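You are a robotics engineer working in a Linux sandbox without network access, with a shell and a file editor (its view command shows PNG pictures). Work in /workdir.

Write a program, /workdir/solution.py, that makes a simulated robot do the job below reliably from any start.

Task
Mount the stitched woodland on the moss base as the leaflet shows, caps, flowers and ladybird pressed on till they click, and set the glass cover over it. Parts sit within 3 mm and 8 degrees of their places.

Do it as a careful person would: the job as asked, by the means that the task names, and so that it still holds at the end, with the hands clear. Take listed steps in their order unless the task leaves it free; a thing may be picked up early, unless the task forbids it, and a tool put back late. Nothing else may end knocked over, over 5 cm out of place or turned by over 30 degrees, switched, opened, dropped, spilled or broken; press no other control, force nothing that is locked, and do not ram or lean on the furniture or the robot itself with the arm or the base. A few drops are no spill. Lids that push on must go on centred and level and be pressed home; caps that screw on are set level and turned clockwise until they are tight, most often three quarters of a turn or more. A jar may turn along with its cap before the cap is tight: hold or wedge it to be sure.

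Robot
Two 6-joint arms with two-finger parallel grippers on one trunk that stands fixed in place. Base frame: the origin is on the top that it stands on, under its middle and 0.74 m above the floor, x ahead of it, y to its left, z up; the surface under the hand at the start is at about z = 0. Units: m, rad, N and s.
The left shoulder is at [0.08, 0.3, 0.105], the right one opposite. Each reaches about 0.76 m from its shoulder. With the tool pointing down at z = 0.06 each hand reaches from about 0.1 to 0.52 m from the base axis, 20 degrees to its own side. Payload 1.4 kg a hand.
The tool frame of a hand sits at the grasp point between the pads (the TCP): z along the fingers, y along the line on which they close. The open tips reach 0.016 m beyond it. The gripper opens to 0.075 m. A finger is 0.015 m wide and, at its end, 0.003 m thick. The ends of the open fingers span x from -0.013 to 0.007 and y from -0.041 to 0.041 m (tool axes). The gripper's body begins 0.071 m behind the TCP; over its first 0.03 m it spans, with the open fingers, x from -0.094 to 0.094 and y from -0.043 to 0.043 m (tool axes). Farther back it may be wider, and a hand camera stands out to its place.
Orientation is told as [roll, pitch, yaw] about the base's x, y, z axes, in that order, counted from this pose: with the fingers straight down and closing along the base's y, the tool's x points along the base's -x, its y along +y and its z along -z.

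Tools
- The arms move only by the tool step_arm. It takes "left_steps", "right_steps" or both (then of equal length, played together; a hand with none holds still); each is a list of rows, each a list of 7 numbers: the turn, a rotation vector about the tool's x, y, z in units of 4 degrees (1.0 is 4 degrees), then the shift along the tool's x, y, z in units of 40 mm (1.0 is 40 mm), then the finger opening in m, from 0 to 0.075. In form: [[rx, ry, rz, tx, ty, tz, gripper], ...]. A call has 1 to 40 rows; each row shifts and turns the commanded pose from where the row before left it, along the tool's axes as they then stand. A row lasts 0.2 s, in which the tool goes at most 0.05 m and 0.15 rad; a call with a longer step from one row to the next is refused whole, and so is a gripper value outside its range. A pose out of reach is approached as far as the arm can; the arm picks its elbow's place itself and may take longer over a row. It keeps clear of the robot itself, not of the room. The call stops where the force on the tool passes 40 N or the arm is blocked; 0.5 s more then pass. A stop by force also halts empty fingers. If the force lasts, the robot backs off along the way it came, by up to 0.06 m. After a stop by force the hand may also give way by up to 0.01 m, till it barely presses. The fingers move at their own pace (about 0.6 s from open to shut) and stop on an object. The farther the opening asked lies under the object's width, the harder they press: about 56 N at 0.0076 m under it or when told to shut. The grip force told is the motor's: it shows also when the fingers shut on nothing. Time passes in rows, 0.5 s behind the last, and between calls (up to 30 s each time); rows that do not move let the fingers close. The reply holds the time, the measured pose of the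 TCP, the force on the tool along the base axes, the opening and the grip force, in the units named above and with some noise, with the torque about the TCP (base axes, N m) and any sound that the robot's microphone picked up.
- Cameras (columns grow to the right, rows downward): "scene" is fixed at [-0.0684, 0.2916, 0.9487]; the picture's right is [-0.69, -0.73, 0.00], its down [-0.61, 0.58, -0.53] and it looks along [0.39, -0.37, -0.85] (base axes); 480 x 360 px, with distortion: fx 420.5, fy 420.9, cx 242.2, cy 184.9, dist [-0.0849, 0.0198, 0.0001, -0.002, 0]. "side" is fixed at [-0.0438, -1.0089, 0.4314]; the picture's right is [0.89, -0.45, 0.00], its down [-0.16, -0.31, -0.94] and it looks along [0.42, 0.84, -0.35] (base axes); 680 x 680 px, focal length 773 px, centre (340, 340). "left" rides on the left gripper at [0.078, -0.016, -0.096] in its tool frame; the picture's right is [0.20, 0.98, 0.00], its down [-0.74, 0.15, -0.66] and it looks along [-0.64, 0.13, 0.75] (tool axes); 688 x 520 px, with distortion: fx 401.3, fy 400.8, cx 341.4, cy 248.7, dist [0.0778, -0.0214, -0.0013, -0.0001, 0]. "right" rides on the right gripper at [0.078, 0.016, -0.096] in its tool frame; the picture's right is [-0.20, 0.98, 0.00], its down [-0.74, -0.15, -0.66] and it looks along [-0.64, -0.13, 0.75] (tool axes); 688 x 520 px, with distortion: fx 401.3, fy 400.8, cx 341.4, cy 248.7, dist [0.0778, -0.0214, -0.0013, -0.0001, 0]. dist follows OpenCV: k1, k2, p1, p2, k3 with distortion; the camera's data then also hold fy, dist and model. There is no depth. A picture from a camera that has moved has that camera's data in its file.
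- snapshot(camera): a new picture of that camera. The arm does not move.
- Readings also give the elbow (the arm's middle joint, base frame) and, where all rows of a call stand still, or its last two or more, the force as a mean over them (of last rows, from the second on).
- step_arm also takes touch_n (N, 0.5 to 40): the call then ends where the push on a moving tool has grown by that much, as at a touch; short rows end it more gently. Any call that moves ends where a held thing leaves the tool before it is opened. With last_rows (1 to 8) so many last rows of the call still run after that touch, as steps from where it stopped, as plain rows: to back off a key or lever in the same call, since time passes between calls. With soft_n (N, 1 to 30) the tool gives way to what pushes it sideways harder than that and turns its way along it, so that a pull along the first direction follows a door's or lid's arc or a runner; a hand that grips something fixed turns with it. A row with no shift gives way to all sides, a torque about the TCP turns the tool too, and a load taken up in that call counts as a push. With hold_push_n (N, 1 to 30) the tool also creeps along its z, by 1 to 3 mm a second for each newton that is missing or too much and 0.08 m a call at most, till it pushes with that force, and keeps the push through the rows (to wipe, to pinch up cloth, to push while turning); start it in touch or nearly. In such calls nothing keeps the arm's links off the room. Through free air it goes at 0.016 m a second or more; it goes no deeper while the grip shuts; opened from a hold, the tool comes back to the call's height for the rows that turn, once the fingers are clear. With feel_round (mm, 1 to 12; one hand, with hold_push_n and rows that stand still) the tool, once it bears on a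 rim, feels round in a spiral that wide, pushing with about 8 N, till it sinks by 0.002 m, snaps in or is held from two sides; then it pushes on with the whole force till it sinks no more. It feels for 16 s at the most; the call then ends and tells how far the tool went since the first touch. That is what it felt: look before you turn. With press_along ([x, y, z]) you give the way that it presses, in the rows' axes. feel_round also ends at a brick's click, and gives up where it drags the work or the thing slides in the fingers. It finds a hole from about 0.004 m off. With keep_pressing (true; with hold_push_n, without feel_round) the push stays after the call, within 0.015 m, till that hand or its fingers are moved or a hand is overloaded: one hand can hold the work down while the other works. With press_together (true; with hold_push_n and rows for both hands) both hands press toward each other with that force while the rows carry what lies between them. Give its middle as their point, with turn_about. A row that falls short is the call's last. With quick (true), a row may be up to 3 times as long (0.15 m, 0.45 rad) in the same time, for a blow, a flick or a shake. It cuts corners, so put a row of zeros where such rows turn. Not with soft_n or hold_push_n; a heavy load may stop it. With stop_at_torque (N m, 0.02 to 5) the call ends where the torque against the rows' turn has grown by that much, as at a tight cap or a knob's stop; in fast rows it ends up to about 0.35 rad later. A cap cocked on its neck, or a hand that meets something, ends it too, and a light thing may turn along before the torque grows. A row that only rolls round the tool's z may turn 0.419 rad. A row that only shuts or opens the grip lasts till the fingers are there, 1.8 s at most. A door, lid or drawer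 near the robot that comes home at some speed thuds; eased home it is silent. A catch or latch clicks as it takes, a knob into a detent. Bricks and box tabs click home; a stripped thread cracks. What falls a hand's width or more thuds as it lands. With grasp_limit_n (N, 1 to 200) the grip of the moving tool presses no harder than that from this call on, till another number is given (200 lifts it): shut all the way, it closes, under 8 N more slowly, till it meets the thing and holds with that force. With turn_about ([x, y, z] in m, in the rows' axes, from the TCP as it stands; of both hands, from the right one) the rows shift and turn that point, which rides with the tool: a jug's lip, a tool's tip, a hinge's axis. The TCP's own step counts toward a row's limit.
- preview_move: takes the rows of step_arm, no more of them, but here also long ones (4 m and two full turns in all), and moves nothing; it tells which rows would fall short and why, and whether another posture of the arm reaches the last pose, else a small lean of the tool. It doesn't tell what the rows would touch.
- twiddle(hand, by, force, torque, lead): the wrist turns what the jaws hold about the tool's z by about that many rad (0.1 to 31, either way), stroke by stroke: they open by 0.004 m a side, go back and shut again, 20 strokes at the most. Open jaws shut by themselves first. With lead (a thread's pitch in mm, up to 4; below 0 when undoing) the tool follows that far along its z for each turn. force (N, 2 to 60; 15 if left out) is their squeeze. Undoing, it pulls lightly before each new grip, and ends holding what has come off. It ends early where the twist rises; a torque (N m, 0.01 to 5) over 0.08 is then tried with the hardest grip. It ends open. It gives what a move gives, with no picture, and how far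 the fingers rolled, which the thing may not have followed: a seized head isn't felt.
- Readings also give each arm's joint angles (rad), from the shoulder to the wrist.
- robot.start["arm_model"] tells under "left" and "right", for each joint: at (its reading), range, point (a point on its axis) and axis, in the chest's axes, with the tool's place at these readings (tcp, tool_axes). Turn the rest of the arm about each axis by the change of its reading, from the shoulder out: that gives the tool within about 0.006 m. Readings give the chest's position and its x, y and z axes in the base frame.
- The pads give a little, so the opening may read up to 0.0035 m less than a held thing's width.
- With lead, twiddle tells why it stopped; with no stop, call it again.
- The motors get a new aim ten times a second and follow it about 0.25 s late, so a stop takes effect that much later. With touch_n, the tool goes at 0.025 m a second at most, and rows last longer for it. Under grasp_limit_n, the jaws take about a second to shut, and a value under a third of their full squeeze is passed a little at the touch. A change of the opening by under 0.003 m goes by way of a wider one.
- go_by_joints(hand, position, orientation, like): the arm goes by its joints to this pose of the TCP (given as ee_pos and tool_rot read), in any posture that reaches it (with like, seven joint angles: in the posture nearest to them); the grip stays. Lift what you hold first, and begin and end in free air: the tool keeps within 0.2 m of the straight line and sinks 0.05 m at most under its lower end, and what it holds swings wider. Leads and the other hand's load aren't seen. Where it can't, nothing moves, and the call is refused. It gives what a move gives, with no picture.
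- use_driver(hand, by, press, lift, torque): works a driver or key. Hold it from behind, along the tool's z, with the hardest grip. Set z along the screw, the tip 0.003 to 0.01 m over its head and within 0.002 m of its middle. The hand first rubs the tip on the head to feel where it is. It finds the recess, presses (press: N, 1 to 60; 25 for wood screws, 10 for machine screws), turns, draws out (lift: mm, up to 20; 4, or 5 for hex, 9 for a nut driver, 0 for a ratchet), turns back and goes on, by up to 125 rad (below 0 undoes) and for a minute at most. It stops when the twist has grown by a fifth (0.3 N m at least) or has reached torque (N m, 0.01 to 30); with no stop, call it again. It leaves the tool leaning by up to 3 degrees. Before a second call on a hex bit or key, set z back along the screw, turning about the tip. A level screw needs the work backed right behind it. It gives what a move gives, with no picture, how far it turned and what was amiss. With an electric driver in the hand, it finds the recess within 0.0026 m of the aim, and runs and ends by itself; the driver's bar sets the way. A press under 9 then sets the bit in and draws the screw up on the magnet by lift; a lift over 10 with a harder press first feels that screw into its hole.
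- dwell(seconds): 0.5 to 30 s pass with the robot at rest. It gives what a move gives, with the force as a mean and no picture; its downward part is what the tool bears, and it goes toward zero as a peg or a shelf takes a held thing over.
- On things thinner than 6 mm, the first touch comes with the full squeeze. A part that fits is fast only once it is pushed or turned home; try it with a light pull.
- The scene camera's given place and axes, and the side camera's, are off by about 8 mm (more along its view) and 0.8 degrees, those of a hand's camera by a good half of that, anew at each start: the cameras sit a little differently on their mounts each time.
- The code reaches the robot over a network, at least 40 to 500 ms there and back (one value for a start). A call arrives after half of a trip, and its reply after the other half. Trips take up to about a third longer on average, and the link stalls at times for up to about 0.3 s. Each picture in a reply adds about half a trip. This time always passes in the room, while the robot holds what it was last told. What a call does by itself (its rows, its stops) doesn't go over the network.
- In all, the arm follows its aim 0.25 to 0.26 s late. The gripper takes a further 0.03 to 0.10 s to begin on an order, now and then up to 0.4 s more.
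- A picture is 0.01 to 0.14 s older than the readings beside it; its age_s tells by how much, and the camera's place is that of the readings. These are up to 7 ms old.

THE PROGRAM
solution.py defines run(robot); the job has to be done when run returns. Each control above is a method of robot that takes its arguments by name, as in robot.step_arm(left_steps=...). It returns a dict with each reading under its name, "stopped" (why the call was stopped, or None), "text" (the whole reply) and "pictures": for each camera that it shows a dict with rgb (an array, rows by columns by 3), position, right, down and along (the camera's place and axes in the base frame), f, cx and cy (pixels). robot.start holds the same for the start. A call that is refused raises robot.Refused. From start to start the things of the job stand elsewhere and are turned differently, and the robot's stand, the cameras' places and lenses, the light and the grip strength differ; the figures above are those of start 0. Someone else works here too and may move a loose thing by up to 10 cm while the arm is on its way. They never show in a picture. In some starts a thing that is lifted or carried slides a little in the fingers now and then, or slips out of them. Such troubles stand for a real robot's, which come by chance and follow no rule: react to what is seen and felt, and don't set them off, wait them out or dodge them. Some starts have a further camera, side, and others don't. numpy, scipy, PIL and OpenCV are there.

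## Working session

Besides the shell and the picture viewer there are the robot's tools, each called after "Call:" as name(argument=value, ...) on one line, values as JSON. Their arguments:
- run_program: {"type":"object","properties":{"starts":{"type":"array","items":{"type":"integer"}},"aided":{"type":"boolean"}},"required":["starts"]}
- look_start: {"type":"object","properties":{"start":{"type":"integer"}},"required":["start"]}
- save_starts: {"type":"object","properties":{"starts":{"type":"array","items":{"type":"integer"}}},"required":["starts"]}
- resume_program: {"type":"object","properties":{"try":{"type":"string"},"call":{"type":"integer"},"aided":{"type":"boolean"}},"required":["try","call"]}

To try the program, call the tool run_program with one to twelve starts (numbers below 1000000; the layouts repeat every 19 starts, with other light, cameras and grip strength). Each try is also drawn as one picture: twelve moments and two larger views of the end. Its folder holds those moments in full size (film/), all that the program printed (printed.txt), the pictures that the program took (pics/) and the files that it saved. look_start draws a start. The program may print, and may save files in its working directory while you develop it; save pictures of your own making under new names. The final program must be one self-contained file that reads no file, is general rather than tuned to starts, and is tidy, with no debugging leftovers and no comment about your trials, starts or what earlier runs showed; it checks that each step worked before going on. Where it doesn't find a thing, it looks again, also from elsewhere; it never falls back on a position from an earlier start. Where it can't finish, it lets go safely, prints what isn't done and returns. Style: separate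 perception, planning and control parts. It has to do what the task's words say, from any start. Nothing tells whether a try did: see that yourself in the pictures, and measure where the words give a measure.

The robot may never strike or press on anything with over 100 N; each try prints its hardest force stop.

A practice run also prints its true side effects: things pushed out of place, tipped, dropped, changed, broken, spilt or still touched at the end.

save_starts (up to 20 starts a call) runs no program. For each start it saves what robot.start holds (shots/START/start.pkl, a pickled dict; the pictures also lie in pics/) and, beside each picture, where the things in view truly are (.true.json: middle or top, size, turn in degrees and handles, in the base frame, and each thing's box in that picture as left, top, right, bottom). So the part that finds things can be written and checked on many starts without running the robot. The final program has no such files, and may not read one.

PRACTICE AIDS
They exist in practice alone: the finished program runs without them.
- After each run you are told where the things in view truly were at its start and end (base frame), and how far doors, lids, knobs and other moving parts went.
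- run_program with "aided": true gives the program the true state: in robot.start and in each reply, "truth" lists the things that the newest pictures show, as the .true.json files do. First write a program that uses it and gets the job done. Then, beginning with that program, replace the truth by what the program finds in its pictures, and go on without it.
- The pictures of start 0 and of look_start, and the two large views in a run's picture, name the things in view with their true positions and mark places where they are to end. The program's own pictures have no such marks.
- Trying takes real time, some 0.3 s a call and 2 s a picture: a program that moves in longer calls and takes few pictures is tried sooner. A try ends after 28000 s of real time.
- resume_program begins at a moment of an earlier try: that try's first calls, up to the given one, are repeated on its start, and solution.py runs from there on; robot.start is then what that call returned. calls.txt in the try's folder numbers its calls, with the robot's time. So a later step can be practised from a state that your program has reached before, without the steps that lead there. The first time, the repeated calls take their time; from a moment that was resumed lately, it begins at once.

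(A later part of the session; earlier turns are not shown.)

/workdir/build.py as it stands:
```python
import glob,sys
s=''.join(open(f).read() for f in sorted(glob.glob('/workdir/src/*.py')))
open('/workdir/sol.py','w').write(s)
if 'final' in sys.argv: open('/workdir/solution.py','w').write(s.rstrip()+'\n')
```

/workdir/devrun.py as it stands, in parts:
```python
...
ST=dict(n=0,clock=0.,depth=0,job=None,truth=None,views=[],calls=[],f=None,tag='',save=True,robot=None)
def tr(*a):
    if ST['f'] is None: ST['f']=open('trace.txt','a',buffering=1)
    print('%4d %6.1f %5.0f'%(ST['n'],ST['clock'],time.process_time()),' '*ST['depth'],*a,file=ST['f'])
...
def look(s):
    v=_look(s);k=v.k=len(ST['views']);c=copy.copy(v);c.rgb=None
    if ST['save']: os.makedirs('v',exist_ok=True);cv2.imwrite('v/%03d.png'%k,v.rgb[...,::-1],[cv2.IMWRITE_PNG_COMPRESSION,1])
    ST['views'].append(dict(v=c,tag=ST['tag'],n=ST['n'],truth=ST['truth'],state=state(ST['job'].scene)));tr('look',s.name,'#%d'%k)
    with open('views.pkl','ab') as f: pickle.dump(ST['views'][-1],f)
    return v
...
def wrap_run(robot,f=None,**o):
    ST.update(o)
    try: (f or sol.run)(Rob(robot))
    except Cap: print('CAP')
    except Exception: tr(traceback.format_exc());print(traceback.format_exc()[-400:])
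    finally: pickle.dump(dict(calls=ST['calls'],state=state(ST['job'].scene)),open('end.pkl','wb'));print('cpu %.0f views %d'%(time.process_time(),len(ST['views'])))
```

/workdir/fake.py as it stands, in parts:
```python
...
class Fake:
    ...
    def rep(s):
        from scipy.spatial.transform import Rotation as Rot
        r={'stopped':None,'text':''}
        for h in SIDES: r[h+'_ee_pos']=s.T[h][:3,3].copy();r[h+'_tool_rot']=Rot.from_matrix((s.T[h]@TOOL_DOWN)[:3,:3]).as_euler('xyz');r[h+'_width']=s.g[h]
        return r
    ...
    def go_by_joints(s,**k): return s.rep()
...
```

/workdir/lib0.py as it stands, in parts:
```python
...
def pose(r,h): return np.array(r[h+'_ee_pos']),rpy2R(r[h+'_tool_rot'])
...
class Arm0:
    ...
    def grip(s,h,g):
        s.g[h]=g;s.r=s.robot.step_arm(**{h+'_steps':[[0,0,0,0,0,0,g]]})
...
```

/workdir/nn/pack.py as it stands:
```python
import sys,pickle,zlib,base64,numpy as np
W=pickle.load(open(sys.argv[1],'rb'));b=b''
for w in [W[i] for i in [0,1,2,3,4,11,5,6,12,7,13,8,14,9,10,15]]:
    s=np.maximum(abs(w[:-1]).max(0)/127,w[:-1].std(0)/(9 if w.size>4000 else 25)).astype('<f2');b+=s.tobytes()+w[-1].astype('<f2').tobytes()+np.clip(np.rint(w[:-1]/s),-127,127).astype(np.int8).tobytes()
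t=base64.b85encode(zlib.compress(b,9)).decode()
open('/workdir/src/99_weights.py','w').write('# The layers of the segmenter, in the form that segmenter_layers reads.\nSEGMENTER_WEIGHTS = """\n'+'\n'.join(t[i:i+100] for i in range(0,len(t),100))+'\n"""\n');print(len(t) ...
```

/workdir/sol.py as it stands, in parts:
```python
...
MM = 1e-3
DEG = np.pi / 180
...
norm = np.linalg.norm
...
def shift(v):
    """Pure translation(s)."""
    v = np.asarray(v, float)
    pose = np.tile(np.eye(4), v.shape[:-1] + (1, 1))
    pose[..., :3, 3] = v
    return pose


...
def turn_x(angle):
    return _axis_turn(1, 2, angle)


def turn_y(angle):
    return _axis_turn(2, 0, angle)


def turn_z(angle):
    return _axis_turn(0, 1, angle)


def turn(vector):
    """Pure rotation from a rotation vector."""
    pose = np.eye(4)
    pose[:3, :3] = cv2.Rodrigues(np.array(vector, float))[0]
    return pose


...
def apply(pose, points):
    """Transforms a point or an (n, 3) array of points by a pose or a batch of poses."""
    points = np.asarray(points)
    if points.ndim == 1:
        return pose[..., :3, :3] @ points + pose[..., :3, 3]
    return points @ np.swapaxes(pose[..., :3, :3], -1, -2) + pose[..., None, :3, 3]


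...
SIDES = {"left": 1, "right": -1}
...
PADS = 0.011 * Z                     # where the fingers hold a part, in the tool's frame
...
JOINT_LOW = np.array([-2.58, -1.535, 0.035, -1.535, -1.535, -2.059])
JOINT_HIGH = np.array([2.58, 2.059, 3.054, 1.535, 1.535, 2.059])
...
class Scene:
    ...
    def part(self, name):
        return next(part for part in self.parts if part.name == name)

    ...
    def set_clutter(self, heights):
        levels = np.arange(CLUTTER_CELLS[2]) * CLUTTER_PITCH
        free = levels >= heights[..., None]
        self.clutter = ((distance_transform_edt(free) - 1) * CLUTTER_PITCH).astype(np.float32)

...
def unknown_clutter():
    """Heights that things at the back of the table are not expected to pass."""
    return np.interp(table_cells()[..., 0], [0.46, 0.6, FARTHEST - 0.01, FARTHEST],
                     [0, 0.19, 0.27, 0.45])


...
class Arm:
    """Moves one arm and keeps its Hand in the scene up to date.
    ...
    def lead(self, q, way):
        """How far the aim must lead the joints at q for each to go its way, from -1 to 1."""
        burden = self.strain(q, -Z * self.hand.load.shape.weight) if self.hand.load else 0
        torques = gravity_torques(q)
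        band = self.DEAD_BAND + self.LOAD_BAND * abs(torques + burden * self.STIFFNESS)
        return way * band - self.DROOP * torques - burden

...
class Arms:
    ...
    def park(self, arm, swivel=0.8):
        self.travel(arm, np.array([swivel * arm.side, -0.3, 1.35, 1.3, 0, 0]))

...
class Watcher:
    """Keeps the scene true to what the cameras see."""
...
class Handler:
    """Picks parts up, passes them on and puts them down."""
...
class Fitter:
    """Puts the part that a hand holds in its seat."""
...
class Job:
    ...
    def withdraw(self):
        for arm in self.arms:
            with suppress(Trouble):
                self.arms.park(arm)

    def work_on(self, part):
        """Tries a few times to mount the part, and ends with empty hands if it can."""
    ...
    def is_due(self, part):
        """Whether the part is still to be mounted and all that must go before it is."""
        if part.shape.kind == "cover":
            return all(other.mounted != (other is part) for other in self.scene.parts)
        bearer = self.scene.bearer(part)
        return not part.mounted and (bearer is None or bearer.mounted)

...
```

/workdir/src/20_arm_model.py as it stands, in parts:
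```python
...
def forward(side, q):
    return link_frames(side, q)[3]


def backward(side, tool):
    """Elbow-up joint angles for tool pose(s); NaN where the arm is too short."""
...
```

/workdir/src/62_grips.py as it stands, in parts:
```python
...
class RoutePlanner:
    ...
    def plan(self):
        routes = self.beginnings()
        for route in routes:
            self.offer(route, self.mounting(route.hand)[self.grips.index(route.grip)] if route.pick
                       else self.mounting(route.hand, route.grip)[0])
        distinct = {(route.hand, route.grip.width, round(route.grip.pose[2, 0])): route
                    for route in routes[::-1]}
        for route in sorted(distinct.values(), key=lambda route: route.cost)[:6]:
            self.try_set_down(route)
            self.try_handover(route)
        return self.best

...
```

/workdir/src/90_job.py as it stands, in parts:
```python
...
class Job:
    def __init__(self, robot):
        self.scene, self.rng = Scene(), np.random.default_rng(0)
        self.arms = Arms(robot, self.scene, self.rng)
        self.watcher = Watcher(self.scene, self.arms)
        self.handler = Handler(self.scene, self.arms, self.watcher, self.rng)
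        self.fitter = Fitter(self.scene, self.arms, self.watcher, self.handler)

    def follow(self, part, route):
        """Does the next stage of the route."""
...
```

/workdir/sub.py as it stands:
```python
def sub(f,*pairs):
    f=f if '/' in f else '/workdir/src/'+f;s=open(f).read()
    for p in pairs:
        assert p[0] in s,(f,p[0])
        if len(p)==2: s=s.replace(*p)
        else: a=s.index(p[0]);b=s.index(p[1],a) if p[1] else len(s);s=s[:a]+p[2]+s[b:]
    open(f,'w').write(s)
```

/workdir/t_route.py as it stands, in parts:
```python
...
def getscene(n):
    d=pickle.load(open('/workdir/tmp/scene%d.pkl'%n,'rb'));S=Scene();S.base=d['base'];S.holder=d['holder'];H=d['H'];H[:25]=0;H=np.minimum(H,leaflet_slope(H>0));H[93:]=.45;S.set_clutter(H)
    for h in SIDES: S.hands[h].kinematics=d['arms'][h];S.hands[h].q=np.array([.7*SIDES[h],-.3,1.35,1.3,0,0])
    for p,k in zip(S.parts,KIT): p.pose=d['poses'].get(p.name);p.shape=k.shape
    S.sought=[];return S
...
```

```bash
cd /workdir && cat sub.py && python3 - <<'E'
from sub import sub
sub('62_grips.py',('''        distinct = {(route.hand, route.grip.width, round(route.grip.pose[2, 0])): route
                    for route in routes[::-1]}
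        for route in sorted(distinct.values(), key=lambda route: route.cost)[:6]:''','''        distinct = {(route.hand, route.grip.width, apply(route.grip.pose, PADS)[2].round(3),
                     round(route.grip.pose[2, 0])): route for route in routes[::-1]}
        for route in sorted(distinct.values(), key=lambda route: route.cost)[:8]:'''))
sub('90_job.py',('''        self.fitter = Fitter(self.scene, self.arms, self.watcher, self.handler)
''','''        self.fitter = Fitter(self.scene, self.arms, self.watcher, self.handler)
        self.handled = None
'''))
E
python3 build.py
cat > dry.py <<'E'
"""logic dry run: kinematic robot with dead band, perception stubbed by truth"""
import sys,os
os.makedirs('/workdir/tmp/999_start0',exist_ok=True);os.chdir('/workdir/tmp/999_start0');sys.path.insert(0,'/workdir')
for f in('trace.txt','views.pkl'):
    if os.path.exists(f): os.remove(f)
from devrun import *
from t_route import getscene
import fake
class Sim(fake.Fake):
    def __init__(s):
        s.q={h:np.array([0,.433,1.33,1.386,0,0]) for h in SIDES};s.t=0;s.pics=0;s.calls=0;super().__init__();s.C={h:T.copy() for h,T in s.T.items()}
    def step_arm(s,**k):
        s.calls+=1;s.t+=.8;job=ST['job']
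        for h in SIDES:
            arm=job.arms.of[job.scene.hands[h]]
            for r in k.get(h+'_steps',[]):
                r=np.array(r);assert norm(r[:3])*4*DEG<=.15 and norm(r[3:6])*.04<=.05,r
                s.C[h]=s.C[h]@shift(r[3:6]*.04)@turn(r[:3]*4*DEG);s.t+=.2
                a=backward(SIDES[h],s.C[h]);q=s.q[h]
                if not(np.all(a>JOINT_LOW-.03) and np.all(a<JOINT_HIGH+.03)): print('LIMIT',a,ST['tag'])
                s.q[h]=np.clip(q,a-arm.lead(q,1),a-arm.lead(q,-1));s.T[h]=forward(SIDES[h],s.q[h])
                if r[6]>0: s.g[h]=r[6]
                elif arm.hand.load is None: s.g[h]=ST.pop('width',0)
        r=s.rep();r['text']='click';return r
    def snapshot(s,camera): s.pics+=1;return super().snapshot(camera)
_co=Handler.close_on
def co(s,arm,part,grip,*a): ST['width']=grip.width-MM;return _co(s,arm,part,grip,*a)
Handler.close_on=co
Arm.strain=lambda s,q,f:np.zeros(6)
_cs=Fitter.check_seated
sol.fit_pose=lambda sh,v,g,*a:g;sol.agreement=lambda *a:.9;sol.locate_base=lambda v,g,m:g
def survey(s):
    T=getscene(ST['layout']);S=s.scene;S.set_clutter(unknown_clutter())
    for arm in s.arms: arm.follow([arm.aim-[0,.5,.05,0,0,0]]);s.arms.park(arm)
    S.base,S.holder,S.clutter,S.sought=T.base,T.holder,T.clutter,[]
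    for p,t in zip(S.parts,T.parts): p.pose=t.pose
    for h in SIDES: S.hands[h].kinematics=T.hands[h].kinematics
Watcher.survey=survey
for n in map(int,sys.argv[1:]):
    ST.update(layout=n,save=False,views=[]);r=Sim();t=time.process_time();print('== layout',n);wrap_run(r,cap=1e9)
    print('sim %.0f s, %d calls, %d pics, cpu %.0f, wall est %.0f min'%(r.t,r.calls,r.pics,time.process_time()-t,(r.t+.3*r.calls+2.4*r.pics+2*(time.process_time()-t))/60),flush=True)
E
time python3 dry.py 0 1
```

```text
def sub(f,*pairs):
    f=f if '/' in f else '/workdir/src/'+f;s=open(f).read()
    for p in pairs:
        assert p[0] in s,(f,p[0])
        if len(p)==2: s=s.replace(*p)
        else: a=s.index(p[0]);b=s.index(p[1],a) if p[1] else len(s);s=s[:a]+p[2]+s[b:]
    open(f,'w').write(s)
== layout 0
in f
    r=old(*a,**k);tr(name,after(r,*a,**k));return r
                          ~~~~~^^^^^^^^^^
  File "<string>", line 26, in <lambda>
  File "/workdir/devrun.py", line 60, in frc
    def frc(a): return 'F%s w%.1f'%(np.array(ST['reply'][a.name+'_contact_force']),a.hand.opening/MM)
                                             ~~~~~~~~~~~^^^^^^^^^^^^^^^^^^^^^^^^^
KeyError: 'right_contact_force'

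cpu 2 views 1
sim 22 s, 7 calls, 1 pics, cpu 2, wall est 0 min
== layout 1
 in f
    r=old(*a,**k);tr(name,after(r,*a,**k));return r
                          ~~~~~^^^^^^^^^^
  File "<string>", line 26, in <lambda>
  File "/workdir/devrun.py", line 60, in frc
    def frc(a): return 'F%s w%.1f'%(np.array(ST['reply'][a.name+'_contact_force']),a.hand.opening/MM)
                                             ~~~~~~~~~~~^^^^^^^^^^^^^^^^^^^^^^^^^
KeyError: 'left_contact_force'

cpu 5 views 1
sim 19 s, 7 calls, 1 pics, cpu 3, wall est 0 min
real	0m4.788s
user	0m4.644s
sys	0m0.172s
```

```bash
cd /workdir && sed -i "s/r=s.rep();r\['text'\]='click';return r/r=s.rep();r.update(text='left_click',left_contact_force=0,right_contact_force=0);return r/" dry.py && time python3 dry.py 0 1; head -70 tmp/999_start0/trace.txt
```

```text
< truncated: earlier output is in /tmp/bash_jobs.1000/7e76cf4d3b11/stdout >
down.
Setback: no place to put the inner acorn down.
Setback: no place to put the inner acorn down.
Setback: no place to put the inner acorn down.
Setback: no place to put the inner acorn down.
Setback: no place to put the inner acorn down.
Setback: no place to put the inner acorn down.
Setback: no place to put the inner acorn down.
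Setback: no place to put the inner acorn down.
Setback: no place to put the inner acorn down.
Setback: no place to put the inner acorn down.
Setback: no place to put the inner acorn down.
Setback: no place to put the inner acorn down.
Setback: no place to put the inner acorn down.
Setback: no place to put the inner acorn down.
Setback: no place to put the inner acorn down.
Setback: no place to put the inner acorn down.
Setback: no place to put the inner acorn down.
Setback: no place to put the inner acorn down.
Setback: no place to put the inner acorn down.
Setback: no place to put the inner acorn down.
Setback: no place to put the inner acorn down.
Setback: no place to put the inner acorn down.
Setback: no place to put the inner acorn down.
Setback: no place to put the inner acorn down.
Setback: no place to put the inner acorn down.
Setback: no place to put the inner acorn down.
Setback: no place to put the inner acorn down.
Setback: no place to put the inner acorn down.
Setback: no place to put the inner acorn down.
Setback: no place to put the inner acorn down.
Setback: no place to put the inner acorn down.
Setback: no place to put the inner acorn down.
Setback: no place to put the inner acorn down.
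Setback: no place to put the inner acorn down.
Setback: no place to put the inner acorn down.
Setback: no place to put the inner acorn down.
Setback: no place to put the inner acorn down.
Setback: no place to put the inner acorn down.
Setback: no place to put the inner acorn down.
Setback: no place to put the inner acorn down.
Setback: no place to put the inner acorn down.
Setback: no place to put the inner acorn down.
Setback: no place to put the inner acorn down.
Setback: no place to put the inner acorn down.
Setback: no place to put the inner acorn down.
Setback: no place to put the inner acorn down.
Setback: no place to put the inner acorn down.
Setback: no place to put the inner acorn down.
Setback: no place to put the inner acorn down.
Setback: no place to put the inner acorn down.
Setback: no place to put the inner acorn down.
Setback: no place to put the inner acorn down.
Setback: no place to put the inner acorn down.
Setback: no place to put the inner acorn down.
Setback: no place to put the inner acorn down.
Setback: no place to put the inner acorn down.
Setback: no place to put the inner acorn down.
Setback: no place to put the inner acorn down.
Setback: no place to put the inner acorn down.
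Setback: no place to put the inner acorn down.
Setback: no place to put the inner acorn down.
Setback: no place to put the inner acorn down.
Setback: no place to put the inner acorn down.
Setback: no place to put the inner acorn down.
Setback: no place to put the inner acorn down.
Setback: no place to put the inner acorn down.
Setback: no place to put the inner acorn down.
Setback: no place to put the inner acorn down.
Setback: no place to put the inner acorn down.
Setback: no place to put the inner acorn down.
Setback: no place to put the inner acorn down.
Setback: no place to put the inner acorn down.
Setback: no place to put the inner acorn down.
Setback: no place to put the inner acorn down.
Setback: no place to put the inner acorn down.
Setback: no place to put the inner acorn down.
Setback: no place to put the inner acorn down.
Setback: no place to put the inner acorn down.
Setback: no place to put the inner acorn down.
Setback: no place to put the inner acorn down.
Setback: no place to put the inner acorn down.
Setback: no place to put the inner acorn down.
Setback: no place to put the inner acorn down.
Setback: no place to put the inner acorn down.
Setback: no place to put the inner acorn down.
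Still running in the background as job /tmp/bash_jobs.1000/7e76cf4d3b11 (pid 5679).
```

```bash
cd /workdir && kill -- -$(cat /tmp/bash_jobs.1000/7e76cf4d3b11/pid); uniq -c /tmp/bash_jobs.1000/7e76cf4d3b11/stdout | head -8; head -50 tmp/999_start0/trace.txt | cut -c1-170
```

```text
      1 == layout 0
      1 Setback: out of the left hand's reach.
      2 Setback: the short stalk did not go home.
   2752 Setback: no place to put the short stalk down.
      1 Not done: short stalk, medium stalk, tall stalk, tall fern, short fern, short stem, tall stem, yellow cap, white flower, brown cap, blue flower, red cap, ladybird, cover.
      1 cpu 422 views 89
      1 sim 735 s, 376 calls, 89 pics, cpu 421, wall est 32 min
      1 == layout 1
   3    0.0     1  travel left [ 0.8  -0.3   1.35  1.3   0.    0.  ] miss [-3.8  1.   5.7]
   6    0.0     1  travel right [-0.8  -0.3   1.35  1.3   0.    0.  ] miss [-3.8 -1.   5.7]
   6    0.0     2  plan inner acorn cost 1.2 right 19/22/0 pick 
   6    0.0     2  > pick ('right', 'inner acorn', '[112.3 -31.8  -1.8] r[ 0.4  0.1 83.9]')
   8    0.0     2   travel right [1.26 0.15 1.89 1.11 0.04 0.65] miss [5.5 0.7 2.9]
   9    0.0     2   look right #0
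   9    0.0     2   confirm [0. 0. 0.] r[0. 0. 0.]
   9    0.0     2   > close_on ('right', 'inner acorn', '19/22/0')
  10    0.0     2    glide miss [7.6 0.1 1.6] F0 w32.4  
  16    0.0     2    settle miss [ 4.6 -1.2 -0.3]
  17    0.0     2    = F0 w18.4
  18    0.0     2   glide miss [4.2 0.9 1.8] F0 w18.4  
  19    0.0     2   look right #1
  19    0.0     2   measure_load 0.90 hold [ 2.7  0.  -0.5] r[0. 0. 0.]  
  19    0.0     2  plan inner acorn cost 0.8 right 19/21/0 
  19    0.0     2  > mount ('right', 'inner acorn')
  20    0.0     2   travel right [0.51 0.12 1.87 1.16 0.03 1.62] miss [5.6 0.5 8.7]
  20    0.0     2   > try_seat [0. 0.]
  21    0.0     2    look right #2
  21    0.0     2    base [0. 0. 0.] r[0. 0. 0.]
  21    0.0     2    measure_load 0.90 hold [ 2.7 -0.  -0.5] r[0. 0. 0.] off [-0.5  6.7 34.6] 
  22    0.0     2    glide miss [6.  0.6 7.6] F0 w18.4  off [-1.   7.2 23.5]
  23    0.0     2    look right #3
  23    0.0     2    base [0. 0. 0.] r[0. 0. 0.]
  23    0.0     2    measure_load 0.90 hold [ 2.7  0.  -0.5] r[0. 0. 0.] off [-1.   7.2 23.5] 
  24    0.0     2    glide miss [5.8 0.6 7.3] F0 w18.4  off [-1.   7.1 23.2]
  25    0.0     2    look right #4
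  25    0.0     2    base [0. 0. 0.] r[0. 0. 0.]
  25    0.0     2    measure_load 0.90 hold [ 2.7  0.  -0.5] r[0. 0. 0.] off [-1.   7.1 23.2] 
  26    0.0     2    glide miss [5.8 0.5 7.3] F0 w18.4  off [-1.   7.1 23.2]
  27    0.0     2    look right #5
  27    0.0     2    base [0. 0. 0.] r[0. 0. 0.]
  27    0.0     2    measure_load 0.90 hold [ 2.7  0.  -0.5] r[0. 0. 0.] off [-1.   7.1 23.2] 
  28    0.0     2    glide miss [5.9 0.6 7.3] F0 w18.4  off [-1.   7.2 23.2]
  34    0.0     2    settle miss [ 2.1 -0.9  2.2]
  35    0.0     2    dip 16.2 F0 w18.4 off [1.8 0.6 3.6]
  36    0.0     2    glide miss [2.5 0.2 3.2] F0 w18.4 push off [1.6 3.4 3.2]
  36    0.0     2    = True
  36    0.0     2   > let_go right
  37    0.0     2    relax off [1.9 5.1 3.8]
  39    0.0     2    glide miss [5.  1.9 8.1] F0 w32.4  
  40    0.0     2   look right #6
  40    0.0     2   base [0. 0. 0.] r[0. 0. 0.]
  40    0.0     2   seated True inner acorn [-0. -0.  0.] r[0. 0. 0.] 
  40    0.0     2   check_seated 0.90
  40    0.0     3  plan outer acorn cost 1.7 right 19/21/10 pick 
  40    0.0     3  > pick ('right', 'outer acorn', '[477.8 -71.9  -0.8] r[ -0.6   0.  151.1]')
  41    0.0     3   travel right [ 0.65  0.76  1.04  1.31 -0.15 -1.66] miss [ 5.4  1.3 14.3]
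  42    0.0     3   look right #7
  42    0.0     3   confirm [-0.  0.  0.] r[0. 0. 0.]
```

```bash
cd /workdir && python3 - <<'E'
from sub import sub
sub('./dry.py',('''    def snapshot(s,camera): s.pics''','''    def go_by_joints(s,hand,position,orientation,like):
        r,p,y=orientation;s.C[hand]=shift(position)@turn_z(y)@turn_y(p)@turn_x(r)@TOOL_DOWN;return s.step_arm(**{hand+'_steps':[[0]*6+[ST['job'].arms.of[ST['job'].scene.hands[hand]].fingers]]})
    def snapshot(s,camera): s.pics'''),('''for n in map(int''','''def pr(*a):
    print(*a);ST['sb']+=1
    if ST['sb']>8: raise Cap()
sol.print=pr
for n in map(int'''),('layout=n,','layout=n,sb=0,'))
E
time timeout 400 python3 dry.py 0 1 | uniq -c; head -30 tmp/999_start0/trace.txt | cut -c1-150
```

```text
      1 == layout 0
      1 The woodland is mounted and covered.
      1 cpu 19 views 99
      1 sim 703 s, 250 calls, 99 pics, cpu 18, wall est 18 min
      1 == layout 1
      1 The woodland is mounted and covered.
      1 cpu 39 views 107
      1 sim 767 s, 271 calls, 107 pics, cpu 20, wall est 19 min
   3    0.0     1  travel left [ 0.8  -0.3   1.35  1.3   0.    0.  ] miss [ 0.5 -0.5 -0.1]
   6    0.0     1  travel right [-0.8  -0.3   1.35  1.3   0.    0.  ] miss [ 0.5  0.5 -0.1]
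   6    0.0     2  plan inner acorn cost 1.2 right 19/22/0 pick 
   6    0.0     2  > pick ('right', 'inner acorn', '[112.3 -31.8  -1.8] r[ 0.4  0.1 83.9]')
   8    0.0     2   travel right [1.26 0.15 1.89 1.11 0.04 0.65] miss [ 1.6 -0.1  1. ]
   9    0.0     2   look right #0
   9    0.0     2   confirm [0. 0. 0.] r[0. 0. 0.]
   9    0.0     2   > close_on ('right', 'inner acorn', '19/22/0')
  10    0.0     2    glide miss [ 0.4 -0.2  0. ] F0 w32.4  
  10    0.0     2    settle miss [ 0.4 -0.2  0. ]
  11    0.0     2    = F0 w18.4
  12    0.0     2   glide miss [-0.1  0.1  0. ] F0 w18.4  
  13    0.0     2   look right #1
  13    0.0     2   measure_load 0.90 hold [0.2 0.  0. ] r[0. 0. 0.]  
  13    0.0     2  plan inner acorn cost 0.8 right 19/22/0 
  13    0.0     2  > mount ('right', 'inner acorn')
  14    0.0     2   travel right [0.52 0.12 1.87 1.16 0.03 1.63] miss [-0.6  1.   1.2]
  14    0.0     2   > try_seat [0. 0.]
  15    0.0     2    look right #2
  15    0.0     2    base [0. 0. 0.] r[0. 0. 0.]
  15    0.0     2    measure_load 0.90 hold [0.2 0.  0. ] r[0. 0. 0.] off [-1.1 -0.6 27.2] 
  16    0.0     2    glide miss [-0.1  0.1  0. ] F0 w18.4  off [-0.5  0.5 16. ]
  17    0.0     2    look right #3
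  17    0.0     2    base [0. 0. 0.] r[0. 0. 0.]
  17    0.0     2    measure_load 0.90 hold [ 0.2 -0.   0. ] r[0. 0. 0.] off [-0.5  0.5 16. ] 
  17    0.0     2    settle miss [-0.2  0.1  0. ]
  18    0.0     2    dip 14.0 F0 w18.4 off [ 1.2 -2.4  2.2]
  19    0.0     2    glide miss [ 0. -0.  0.] F0 w18.4 push off [ 1.2 -2.4  0. ]
  19    0.0     2    = True
  19    0.0     2   > let_go right
real	0m39.397s
user	0m38.677s
sys	0m0.218s
```

```bash
cd /workdir && tail -3 tmp/chain1.log; ls -la nn/*.pkl; free -m; (timeout 500 python3 dry.py 2 3 4 5 7 14 | uniq -c)
```

```text
277 of 413
20 5 0.2624
250 52 0.2884
-rw-r--r-- 1 agent agent  12452684 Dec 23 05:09 nn/poses2.pkl
-rw-r--r-- 1 agent agent 100624721 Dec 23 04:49 nn/sprites.pkl
-rw-r--r-- 1 agent agent    378983 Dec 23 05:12 nn/w1.pkl
-rw-r--r-- 1 agent agent    378983 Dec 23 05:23 nn/w2.pkl
-rw-r--r-- 1 agent agent    640203 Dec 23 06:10 nn/w3.pkl
-rw-r--r-- 1 agent agent    640203 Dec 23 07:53 nn/w4.pkl
-rw-r--r-- 1 agent agent    640203 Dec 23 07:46 nn/w4a.pkl
               total        used        free      shared  buff/cache   available
Mem:            3984         649        1234          13        2342        3335
Swap:              0           0           0
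      1 == layout 2
      1 The woodland is mounted and covered.
      1 cpu 17 views 99
      1 sim 706 s, 251 calls, 99 pics, cpu 16, wall est 18 min
      1 == layout 3
      1 The woodland is mounted and covered.
      1 cpu 36 views 103
      1 sim 754 s, 258 calls, 103 pics, cpu 19, wall est 19 min
      1 == layout 4
      1 The woodland is mounted and covered.
      1 cpu 53 views 98
      1 sim 738 s, 256 calls, 98 pics, cpu 17, wall est 18 min
      1 == layout 5
      1 The woodland is mounted and covered.
      1 cpu 72 views 102
      1 sim 754 s, 266 calls, 102 pics, cpu 19, wall est 19 min
      1 == layout 7
      1 The woodland is mounted and covered.
      1 cpu 89 views 103
      1 sim 735 s, 262 calls, 103 pics, cpu 17, wall est 18 min
      1 == layout 14
      1 The woodland is mounted and covered.
      1 cpu 103 views 95
      1 sim 676 s, 239 calls, 95 pics, cpu 14, wall est 17 min
```

```bash
cd /workdir && python3 nn/pack.py nn/w4a.pkl && python3 build.py && cat > solution.py <<'E'
import sys;sys.path.insert(0,'/workdir')
from devrun import *
def f(robot):
    job=Job(robot);job.watcher.survey()
    for n in ['tall stalk','red cap','ladybird','short stem','white flower','tall fern','cover']:
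        p=job.scene.part(n)
        if job.is_due(p) or n=='cover': job.work_on(p)
    job.withdraw();print([p.name for p in job.scene.parts if p.mounted])
def run(robot): wrap_run(robot,f,cached=True,cap=22)
E
```

```text
144773
```

Call:
run_program(starts=[0,2,8,9,10,15], aided=true)

```text
start 0: the program ran to its end; ended at 812 s after 424 calls; force stops 2, the hardest at 56 N; side effects: none; picture: runs/014_start0/film.png
truly, at the start (base frame, m): moss base middle [0.316, -0.13, 0.017], turned -90.0 degrees; stitched snail middle [0.514, 0.139, 0.018], turned -112.0 degrees; stitched acorn middle [0.113, -0.031, 0.021], turned 73.0 degrees; stitched acorn middle [0.478, -0.073, 0.021], turned 152.0 degrees; tall fern middle [0.578, 0.173, 0.005], turned -175.0 degrees; short fern middle [0.492, 0.222, 0.005], turned 6.0 degrees; short toadstool stalk middle [0.565, 0.217, 0.023], turned 133.0 degrees; medium toadstool stalk middle [0.525, 0.321, 0.033], turned 141.0 degrees; tall toadstool stalk middle [0.421, 0.19, 0.05], turned -90.0 degrees; short flower stem middle [0.088, 0.065, 0.027], turned -18.0 degrees; tall flower stem middle [0.421, 0.12, 0.046], turned -90.0 degrees; glass cover middle [0.243, -0.502, 0.091], turned 56.0 degrees; toadstool cap middle [0.459, -0.292, 0.009], turned 30.0 degrees; toadstool cap middle [0.321, -0.287, 0.01], turned -137.0 degrees; toadstool cap middle [0.223, -0.298, 0.014], turned -45.0 degrees; flower head middle [0.464, -0.025, 0.009], turned 169.0 degrees
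truly, at the end (base frame, m): moss base middle [0.322, -0.129, 0.017], turned -93.0 degrees; stitched snail middle [0.489, 0.147, 0.007], turned -114.0 degrees; stitched acorn middle [0.113, -0.031, 0.021], turned 73.0 degrees; stitched acorn middle [0.478, -0.073, 0.021], turned 152.0 degrees; tall fern middle [0.375, 0.357, 0.005], turned 74.0 degrees; short fern middle [0.492, 0.222, 0.005], turned 6.0 degrees; short toadstool stalk middle [0.562, 0.218, 0.023], turned 126.0 degrees; medium toadstool stalk middle [0.525, 0.321, 0.033], turned 141.0 degrees; tall toadstool stalk middle [0.397, -0.149, 0.041], turned -115.0 degrees; short flower stem middle [0.282, -0.073, 0.049], turned -58.0 degrees; tall flower stem middle [0.421, 0.12, 0.046], turned -90.0 degrees; glass cover middle [0.244, -0.496, 0.091], turned 59.0 degrees; toadstool cap middle [0.459, -0.292, 0.009], turned 30.0 degrees; toadstool cap middle [0.321, -0.287, 0.01], turned -137.0 degrees; toadstool cap middle [0.223, -0.298, 0.014], turned -45.0 degrees; flower head middle [0.345, -0.377, 0.009], turned 78.0 degrees
Setback: the tall stalk did not go home.
Setback: the tall stalk does not sit in its place.
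Setback: the left hand did not get hold of the tall stalk.
Setback: the white flower did not go home.
Setback: stopped in row 14 (right hand): the force on the tool passed its limit at 44 N (the readings are from after the stop); the commanded pose is now the measured one.
Setback: stopped in row 5 (right hand): the force on the tool passed its limit at 56 N (the readings are from after the stop); the commanded pose is now the measured one.
Setback: the left hand did not get hold of the tall fern.
Setback: the snail is not where it was.
Setback: out of the left hand's reach.
Setback: the tall fern is not where it was.
['short stem']
cpu 70 views 118

start 2: the program ran to its end; ended at 623 s after 313 calls; force stops 0; side effects: wd stalk2 is still touched; picture: runs/014_start2/film.png
truly, at the start (base frame, m): moss base middle [0.316, -0.03, 0.017], turned -90.0 degrees; stitched snail middle [0.133, 0.406, 0.018], turned -48.0 degrees; stitched acorn middle [0.472, 0.096, 0.021], turned -49.0 degrees; stitched acorn middle [0.526, 0.278, 0.021], turned 65.0 degrees; tall fern middle [0.581, 0.201, 0.005], turned -52.0 degrees; short fern middle [0.456, -0.073, 0.005], turned 51.0 degrees; short toadstool stalk middle [0.585, 0.292, 0.023], turned -87.0 degrees; medium toadstool stalk middle [0.132, 0.06, 0.033], turned 98.0 degrees; tall toadstool stalk middle [0.421, 0.29, 0.05], turned -90.0 degrees; short flower stem middle [0.324, 0.101, 0.027], turned -58.0 degrees; tall flower stem middle [0.421, 0.22, 0.046], turned -90.0 degrees; glass cover middle [0.248, -0.399, 0.091], turned 81.0 degrees; toadstool cap middle [0.448, -0.256, 0.009], turned 90.0 degrees; toadstool cap middle [0.305, -0.241, 0.01], turned 118.0 degrees; toadstool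 cap middle [0.159, -0.19, 0.014], turned 24.0 degrees; flower head middle [0.178, 0.308, 0.009], turned 29.0 degrees
truly, at the end (base frame, m): moss base middle [0.316, -0.03, 0.017], turned -90.0 degrees; stitched snail middle [0.133, 0.406, 0.018], turned -48.0 degrees; stitched acorn middle [0.472, 0.096, 0.021], turned -49.0 degrees; stitched acorn middle [0.526, 0.278, 0.021], turned 65.0 degrees; tall fern middle [0.581, 0.201, 0.005], turned -52.0 degrees; short fern middle [0.456, -0.073, 0.005], turned 51.0 degrees; short toadstool stalk middle [0.585, 0.292, 0.023], turned -87.0 degrees; medium toadstool stalk middle [0.132, 0.06, 0.033], turned 98.0 degrees; tall toadstool stalk middle [0.264, -0.538, 0.332], turned -131.0 degrees; short flower stem middle [0.324, 0.101, 0.027], turned -58.0 degrees; tall flower stem middle [0.421, 0.22, 0.046], turned -90.0 degrees; glass cover middle [0.248, -0.399, 0.091], turned 81.0 degrees; toadstool cap middle [0.448, -0.256, 0.009], turned 90.0 degrees; toadstool cap middle [0.305, -0.241, 0.01], turned 118.0 degrees; toadstool cap middle [0.159, -0.19, 0.014], turned 24.0 degrees; flower head middle [0.178, 0.308, 0.009], turned 29.0 degrees
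back: no place to put the tall stalk down.
Setback: no place to put the tall stalk down.
Setback: no place to put the tall stalk down.
Setback: no place to put the tall stalk down.
Setback: no place to put the tall stalk down.
Setback: no place to put the tall stalk down.
Setback: no place to put the tall stalk down.
Setback: no place to put the tall stalk down.
Setback: no place to put the tall stalk down.
Setback: no place to put the tall stalk down.
Setback: no place to put the tall stalk down.
Setback: no place to put the tall stalk down.
Setback: no place to put the tall stalk down.
Setback: no place to put the tall stalk down.
Setback: no place to put the tall stalk down.
Setback: no place to put the tall stalk down.
Setback: no place to put the tall stalk down.
Setback: no place to put the tall stalk down.
Setback: no place to put the tall stalk down.
Setback: no place to put the tall stalk down.
Setback: no place to put the tall stalk down.
Setback: no place to put the tall stalk down.
Setback: no place to put the tall stalk down.
Setback: no place to put the tall stalk down.
Setback: no place to put the tall stalk down.
Setback: no place to put the tall stalk down.
Setback: no place to put the tall stalk down.
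Setback: no place to put the tall stalk down.
Setback: no place to put the tall stalk down.
Setback: no place to put the tall stalk down.
Setback: no place to put the tall stalk down.
Setback: no place to put the tall stalk down.
Setback: no place to put the tall stalk down.
Setback: no place to put the tall stalk down.
Setback: no place to put the tall stalk down.
Setback: no place to put the tall stalk down.
Setback: no place to put the tall stalk down.
Setback: no place to put the tall stalk down.
Setback: no place to put the tall stalk down.
Setback: no place to put the tall stalk down.
Setback: no place to put the tall stalk down.
Setback: no place to put the tall stalk down.
Setback: no place to put the tall stalk down.
Setback: no place to put the tall stalk down.
Setback: no place to put the tall stalk down.
Setback: no place to put the tall stalk down.
Setback: no place to put the tall stalk down.
Setback: no place to put the tall stalk down.
Setback: no place to put the tall stalk down.
Setback: no place to put the tall stalk down.
Setback: no place to put the tall stalk down.
Setback: no place to put the tall stalk down.
Setback: no place to put the tall stalk down.
Setback: no place to put the tall stalk down.
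[]
cpu 72 views 81

start 8: the program ran to its end; ended at 467 s after 204 calls; force stops 0; side effects: wd stalk2 is still touched; picture: runs/014_start8/film.png
truly, at the start (base frame, m): moss base middle [0.339, -0.061, 0.017], turned -89.0 degrees; stitched snail middle [0.397, 0.44, 0.018], turned -139.0 degrees; stitched acorn middle [0.162, 0.385, 0.021], turned 140.0 degrees; stitched acorn middle [0.579, 0.248, 0.021], turned 16.0 degrees; tall fern middle [0.243, 0.106, 0.005], turned 93.0 degrees; short fern middle [0.464, 0.17, 0.005], turned 14.0 degrees; short toadstool stalk middle [0.505, 0.288, 0.023], turned -146.0 degrees; medium toadstool stalk middle [0.457, 0.436, 0.033], turned 24.0 degrees; tall toadstool stalk middle [0.411, 0.295, 0.05], turned -89.0 degrees; short flower stem middle [0.175, 0.006, 0.027], turned 164.0 degrees; tall flower stem middle [0.412, 0.225, 0.046], turned -89.0 degrees; glass cover middle [0.256, -0.43, 0.091], turned -95.0 degrees; toadstool cap middle [0.445, -0.362, 0.009], turned -42.0 degrees; toadstool cap middle [0.43, -0.219, 0.01], turned -77.0 degrees; toadstool cap middle [0.235, -0.244, 0.014], turned -111.0 degrees; flower head middle [0.477, 0.238, 0.009], turned -84.0 degrees
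truly, at the end (base frame, m): moss base middle [0.339, -0.061, 0.017], turned -89.0 degrees; stitched snail middle [0.397, 0.44, 0.018], turned -139.0 degrees; stitched acorn middle [0.162, 0.385, 0.021], turned 140.0 degrees; stitched acorn middle [0.579, 0.248, 0.021], turned 16.0 degrees; tall fern middle [0.243, 0.106, 0.005], turned 93.0 degrees; short fern middle [0.464, 0.17, 0.005], turned 14.0 degrees; short toadstool stalk middle [0.505, 0.288, 0.023], turned -146.0 degrees; medium toadstool stalk middle [0.457, 0.436, 0.033], turned 24.0 degrees; tall toadstool stalk middle [0.267, -0.531, 0.322], turned -59.0 degrees; short flower stem middle [0.175, 0.006, 0.027], turned 164.0 degrees; tall flower stem middle [0.412, 0.225, 0.046], turned -89.0 degrees; glass cover middle [0.256, -0.43, 0.091], turned -95.0 degrees; toadstool cap middle [0.445, -0.362, 0.009], turned -42.0 degrees; toadstool cap middle [0.43, -0.219, 0.01], turned -77.0 degrees; toadstool cap middle [0.235, -0.244, 0.014], turned -111.0 degrees; flower head middle [0.477, 0.238, 0.009], turned -84.0 degrees
back: no place to put the tall stalk down.
Setback: no place to put the tall stalk down.
Setback: no place to put the tall stalk down.
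Setback: no place to put the tall stalk down.
Setback: no place to put the tall stalk down.
Setback: no place to put the tall stalk down.
Setback: no place to put the tall stalk down.
Setback: no place to put the tall stalk down.
Setback: no place to put the tall stalk down.
Setback: no place to put the tall stalk down.
Setback: no place to put the tall stalk down.
Setback: no place to put the tall stalk down.
Setback: no place to put the tall stalk down.
Setback: no place to put the tall stalk down.
Setback: no place to put the tall stalk down.
Setback: no place to put the tall stalk down.
Setback: no place to put the tall stalk down.
Setback: no place to put the tall stalk down.
Setback: no place to put the tall stalk down.
Setback: no place to put the tall stalk down.
Setback: no place to put the tall stalk down.
Setback: no place to put the tall stalk down.
Setback: no place to put the tall stalk down.
Setback: no place to put the tall stalk down.
Setback: no place to put the tall stalk down.
Setback: no place to put the tall stalk down.
Setback: no place to put the tall stalk down.
Setback: no place to put the tall stalk down.
Setback: no place to put the tall stalk down.
Setback: no place to put the tall stalk down.
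Setback: no place to put the tall stalk down.
Setback: no place to put the tall stalk down.
Setback: no place to put the tall stalk down.
Setback: no place to put the tall stalk down.
Setback: no place to put the tall stalk down.
Setback: no place to put the tall stalk down.
Setback: no place to put the tall stalk down.
Setback: no place to put the tall stalk down.
Setback: no place to put the tall stalk down.
Setback: no place to put the tall stalk down.
Setback: no place to put the tall stalk down.
Setback: no place to put the tall stalk down.
Setback: no place to put the tall stalk down.
Setback: no place to put the tall stalk down.
Setback: no place to put the tall stalk down.
Setback: no place to put the tall stalk down.
Setback: no place to put the tall stalk down.
Setback: no place to put the tall stalk down.
Setback: no place to put the tall stalk down.
Setback: no place to put the tall stalk down.
Setback: no place to put the tall stalk down.
Setback: no place to put the tall stalk down.
Setback: no place to put the tall stalk down.
Setback: no place to put the tall stalk down.
[]
cpu 63 views 63

start 9: the program ran to its end; ended at 664 s after 308 calls; force stops 0; side effects: none; picture: runs/014_start9/film.png
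truly, at the start (base frame, m): moss base middle [0.292, -0.145, 0.017], turned -96.0 degrees; stitched snail middle [0.425, 0.323, 0.018], turned -157.0 degrees; stitched acorn middle [0.482, 0.153, 0.021], turned 179.0 degrees; stitched acorn middle [0.195, 0.325, 0.021], turned 131.0 degrees; tall fern middle [0.141, 0.245, 0.005], turned -82.0 degrees; short fern middle [0.33, 0.324, 0.005], turned -106.0 degrees; short toadstool stalk middle [0.557, 0.113, 0.023], turned -77.0 degrees; medium toadstool stalk middle [0.141, 0.303, 0.033], turned -2.0 degrees; tall toadstool stalk middle [0.409, 0.189, 0.05], turned -87.0 degrees; short flower stem middle [0.138, -0.167, 0.027], turned 74.0 degrees; tall flower stem middle [0.413, 0.119, 0.046], turned -87.0 degrees; glass cover middle [0.226, -0.484, 0.091], turned 81.0 degrees; toadstool cap middle [0.463, -0.375, 0.009], turned -156.0 degrees; toadstool cap middle [0.379, -0.339, 0.01], turned -87.0 degrees; toadstool cap middle [0.25, -0.313, 0.014], turned -62.0 degrees; flower head middle [0.469, 0.035, 0.009], turned 80.0 degrees
truly, at the end (base frame, m): moss base middle [0.292, -0.145, 0.017], turned -96.0 degrees; stitched snail middle [0.425, 0.323, 0.018], turned -157.0 degrees; stitched acorn middle [0.482, 0.153, 0.021], turned 179.0 degrees; stitched acorn middle [0.195, 0.325, 0.021], turned 131.0 degrees; tall fern middle [0.155, 0.089, 0.005], turned -152.0 degrees; short fern middle [0.33, 0.324, 0.005], turned -106.0 degrees; short toadstool stalk middle [0.557, 0.113, 0.023], turned -77.0 degrees; medium toadstool stalk middle [0.141, 0.303, 0.033], turned -2.0 degrees; tall toadstool stalk middle [0.409, 0.189, 0.05], turned -87.0 degrees; short flower stem middle [0.256, -0.087, 0.049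], turned -157.0 degrees; tall flower stem middle [0.413, 0.119, 0.046], turned -87.0 degrees; glass cover middle [0.285, -0.492, 0.091], turned 79.0 degrees; toadstool cap middle [0.463, -0.375, 0.009], turned -156.0 degrees; toadstool cap middle [0.379, -0.339, 0.01], turned -87.0 degrees; toadstool cap middle [0.25, -0.313, 0.014], turned -62.0 degrees; flower head middle [0.127, 0.007, 0.009], turned -38.0 degrees
Setback: the white flower has slipped in the left hand.
Setback: no place to put the white flower down.
Setback: the white flower has slipped in the left hand.
Setback: stopped in row 8 (left hand): the held thing left the tool; the commanded pose is now the measured one.
Setback: the tall fern is not where it was.
Setback: the tall fern has slipped in the left hand.
Setback: the cover is not where it was.
Setback: the cover has slipped in the right hand.
Setback: the cover is not where it was.
['short stem']
cpu 58 views 94

start 10: the program ran to its end; ended at 659 s after 368 calls; force stops 1, the hardest at 40 N; side effects: wd cap2 is still touched; picture: runs/014_start10/film.png
truly, at the start (base frame, m): moss base middle [0.33, -0.129, 0.017], turned -87.0 degrees; stitched snail middle [0.154, 0.302, 0.018], turned 179.0 degrees; stitched acorn middle [0.06, 0.086, 0.021], turned -13.0 degrees; stitched acorn middle [0.112, 0.097, 0.021], turned 168.0 degrees; tall fern middle [0.508, 0.25, 0.005], turned 29.0 degrees; short fern middle [0.559, 0.132, 0.005], turned 21.0 degrees; short toadstool stalk middle [0.153, 0.117, 0.023], turned 151.0 degrees; medium toadstool stalk middle [0.316, 0.326, 0.033], turned 94.0 degrees; tall toadstool stalk middle [0.421, 0.19, 0.05], turned -90.0 degrees; short flower stem middle [0.129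, 0.256, 0.027], turned 49.0 degrees; tall flower stem middle [0.421, 0.12, 0.046], turned -90.0 degrees; glass cover middle [0.44, -0.483, 0.091], turned 0.0 degrees; toadstool cap middle [0.175, -0.393, 0.009], turned -63.0 degrees; toadstool cap middle [0.156, -0.217, 0.01], turned 99.0 degrees; toadstool cap middle [0.255, -0.323, 0.014], turned 111.0 degrees; flower head middle [0.147, -0.066, 0.009], turned 15.0 degrees
truly, at the end (base frame, m): moss base middle [0.329, -0.132, 0.017], turned -88.0 degrees; stitched snail middle [0.154, 0.302, 0.018], turned 179.0 degrees; stitched acorn middle [0.06, 0.086, 0.021], turned -13.0 degrees; stitched acorn middle [0.112, 0.097, 0.021], turned 168.0 degrees; tall fern middle [0.508, 0.25, 0.005], turned 29.0 degrees; short fern middle [0.559, 0.132, 0.005], turned 21.0 degrees; medium toadstool stalk middle [0.316, 0.326, 0.033], turned 94.0 degrees; tall toadstool stalk middle [0.275, -0.516, 0.297], turned -106.0 degrees; short flower stem middle [0.129, 0.256, 0.027], turned 49.0 degrees; tall flower stem middle [0.421, 0.12, 0.046], turned -90.0 degrees; glass cover middle [0.44, -0.483, 0.091], turned 0.0 degrees; toadstool cap middle [0.175, -0.393, 0.009], turned -63.0 degrees; toadstool cap middle [0.156, -0.217, 0.01], turned 99.0 degrees; toadstool cap middle [0.244, -0.488, 0.325], turned -32.0 degrees; flower head middle [0.147, -0.066, 0.009], turned 15.0 degrees; flower head middle [0.419, 0.077, 0.027], turned 98.0 degrees
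the red cap down.
Setback: no place to put the red cap down.
Setback: no place to put the red cap down.
Setback: no place to put the red cap down.
Setback: no place to put the red cap down.
Setback: no place to put the red cap down.
Setback: no place to put the red cap down.
Setback: no place to put the red cap down.
Setback: no place to put the red cap down.
Setback: no place to put the red cap down.
Setback: no place to put the red cap down.
Setback: no place to put the red cap down.
Setback: no place to put the red cap down.
Setback: no place to put the red cap down.
Setback: no place to put the red cap down.
Setback: no place to put the red cap down.
Setback: no place to put the red cap down.
Setback: no place to put the red cap down.
Setback: no place to put the red cap down.
Setback: no place to put the red cap down.
Setback: no place to put the red cap down.
Setback: no place to put the red cap down.
Setback: no place to put the red cap down.
Setback: no place to put the red cap down.
Setback: no place to put the red cap down.
Setback: no place to put the red cap down.
Setback: no place to put the red cap down.
Setback: no place to put the red cap down.
Setback: no place to put the red cap down.
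Setback: no place to put the red cap down.
Setback: no place to put the red cap down.
Setback: no place to put the red cap down.
Setback: no place to put the red cap down.
Setback: no place to put the red cap down.
Setback: no place to put the red cap down.
Setback: no place to put the red cap down.
Setback: no place to put the red cap down.
Setback: no place to put the red cap down.
Setback: no place to put the red cap down.
Setback: no place to put the red cap down.
Setback: no place to put the red cap down.
Setback: no place to put the red cap down.
Setback: no place to put the red cap down.
Setback: no place to put the red cap down.
Setback: no place to put the red cap down.
Setback: no place to put the red cap down.
Setback: no place to put the red cap down.
Setback: no place to put the red cap down.
Setback: no place to put the red cap down.
Setback: no place to put the red cap down.
Setback: no place to put the red cap down.
Setback: no place to put the red cap down.
Setback: no place to put the red cap down.
Setback: no place to put the red cap down.
Setback: no place to put the red cap down.
Setback: no place to put the red cap down.
Setback: no place to put the red cap down.
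Setback: no place to put the red cap down.
['tall stalk']
cpu 69 views 85

start 15: the program ran to its end; ended at 1079 s after 462 calls; force stops 0; side effects: none; picture: runs/014_start15/film.png
truly, at the start (base frame, m): moss base middle [0.304, 0.152, 0.017], turned -89.0 degrees; stitched snail middle [0.113, 0.544, 0.018], turned -108.0 degrees; stitched acorn middle [0.136, 0.129, 0.021], turned -20.0 degrees; stitched acorn middle [0.176, 0.456, 0.021], turned 132.0 degrees; tall fern middle [0.507, 0.532, 0.005], turned -166.0 degrees; short fern middle [0.587, 0.588, 0.005], turned 15.0 degrees; short toadstool stalk middle [0.161, 0.214, 0.023], turned 60.0 degrees; medium toadstool stalk middle [0.54, 0.452, 0.033], turned -45.0 degrees; tall toadstool stalk middle [0.421, 0.49, 0.05], turned -90.0 degrees; short flower stem middle [0.158, 0.31, 0.027], turned -90.0 degrees; tall flower stem middle [0.421, 0.42, 0.046], turned -90.0 degrees; glass cover middle [0.405, -0.208, 0.091], turned -5.0 degrees; toadstool cap middle [0.051, 0.077, 0.009], turned 114.0 degrees; toadstool cap middle [0.105, -0.11, 0.01], turned -79.0 degrees; toadstool cap middle [0.235, -0.031, 0.014], turned -124.0 degrees; flower head middle [0.413, 0.583, 0.027], turned 156.0 degrees
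truly, at the end (base frame, m): moss base middle [0.304, 0.152, 0.017], turned -89.0 degrees; stitched snail middle [0.113, 0.544, 0.018], turned -108.0 degrees; stitched acorn middle [0.136, 0.129, 0.021], turned -20.0 degrees; stitched acorn middle [0.176, 0.456, 0.021], turned 132.0 degrees; tall fern middle [0.507, 0.532, 0.005], turned -166.0 degrees; short fern middle [0.587, 0.588, 0.005], turned 15.0 degrees; short toadstool stalk middle [0.161, 0.214, 0.023], turned 60.0 degrees; medium toadstool stalk middle [0.54, 0.452, 0.033], turned -45.0 degrees; tall toadstool stalk middle [0.211, 0.046, 0.016], turned -117.0 degrees; short flower stem middle [0.261, 0.205, 0.049], turned 81.0 degrees; tall flower stem middle [0.421, 0.42, 0.046], turned -90.0 degrees; glass cover middle [0.405, -0.208, 0.091], turned -5.0 degrees; toadstool cap middle [0.051, 0.077, 0.009], turned 114.0 degrees; toadstool cap middle [0.105, -0.11, 0.01], turned -79.0 degrees; toadstool cap middle [0.165, 0.031, 0.028], turned -92.0 degrees; flower head middle [0.234, 0.017, 0.009], turned -168.0 degrees
Setback: the red cap did not go home.
Setback: the red cap is not where it was.
Setback: the red cap did not go home.
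Setback: the red cap is not where it was.
Setback: out of the left hand's reach.
Setback: out of the left hand's reach.
Setback: the right hand did not get hold of the white flower.
CAP
cpu 66 views 118
```

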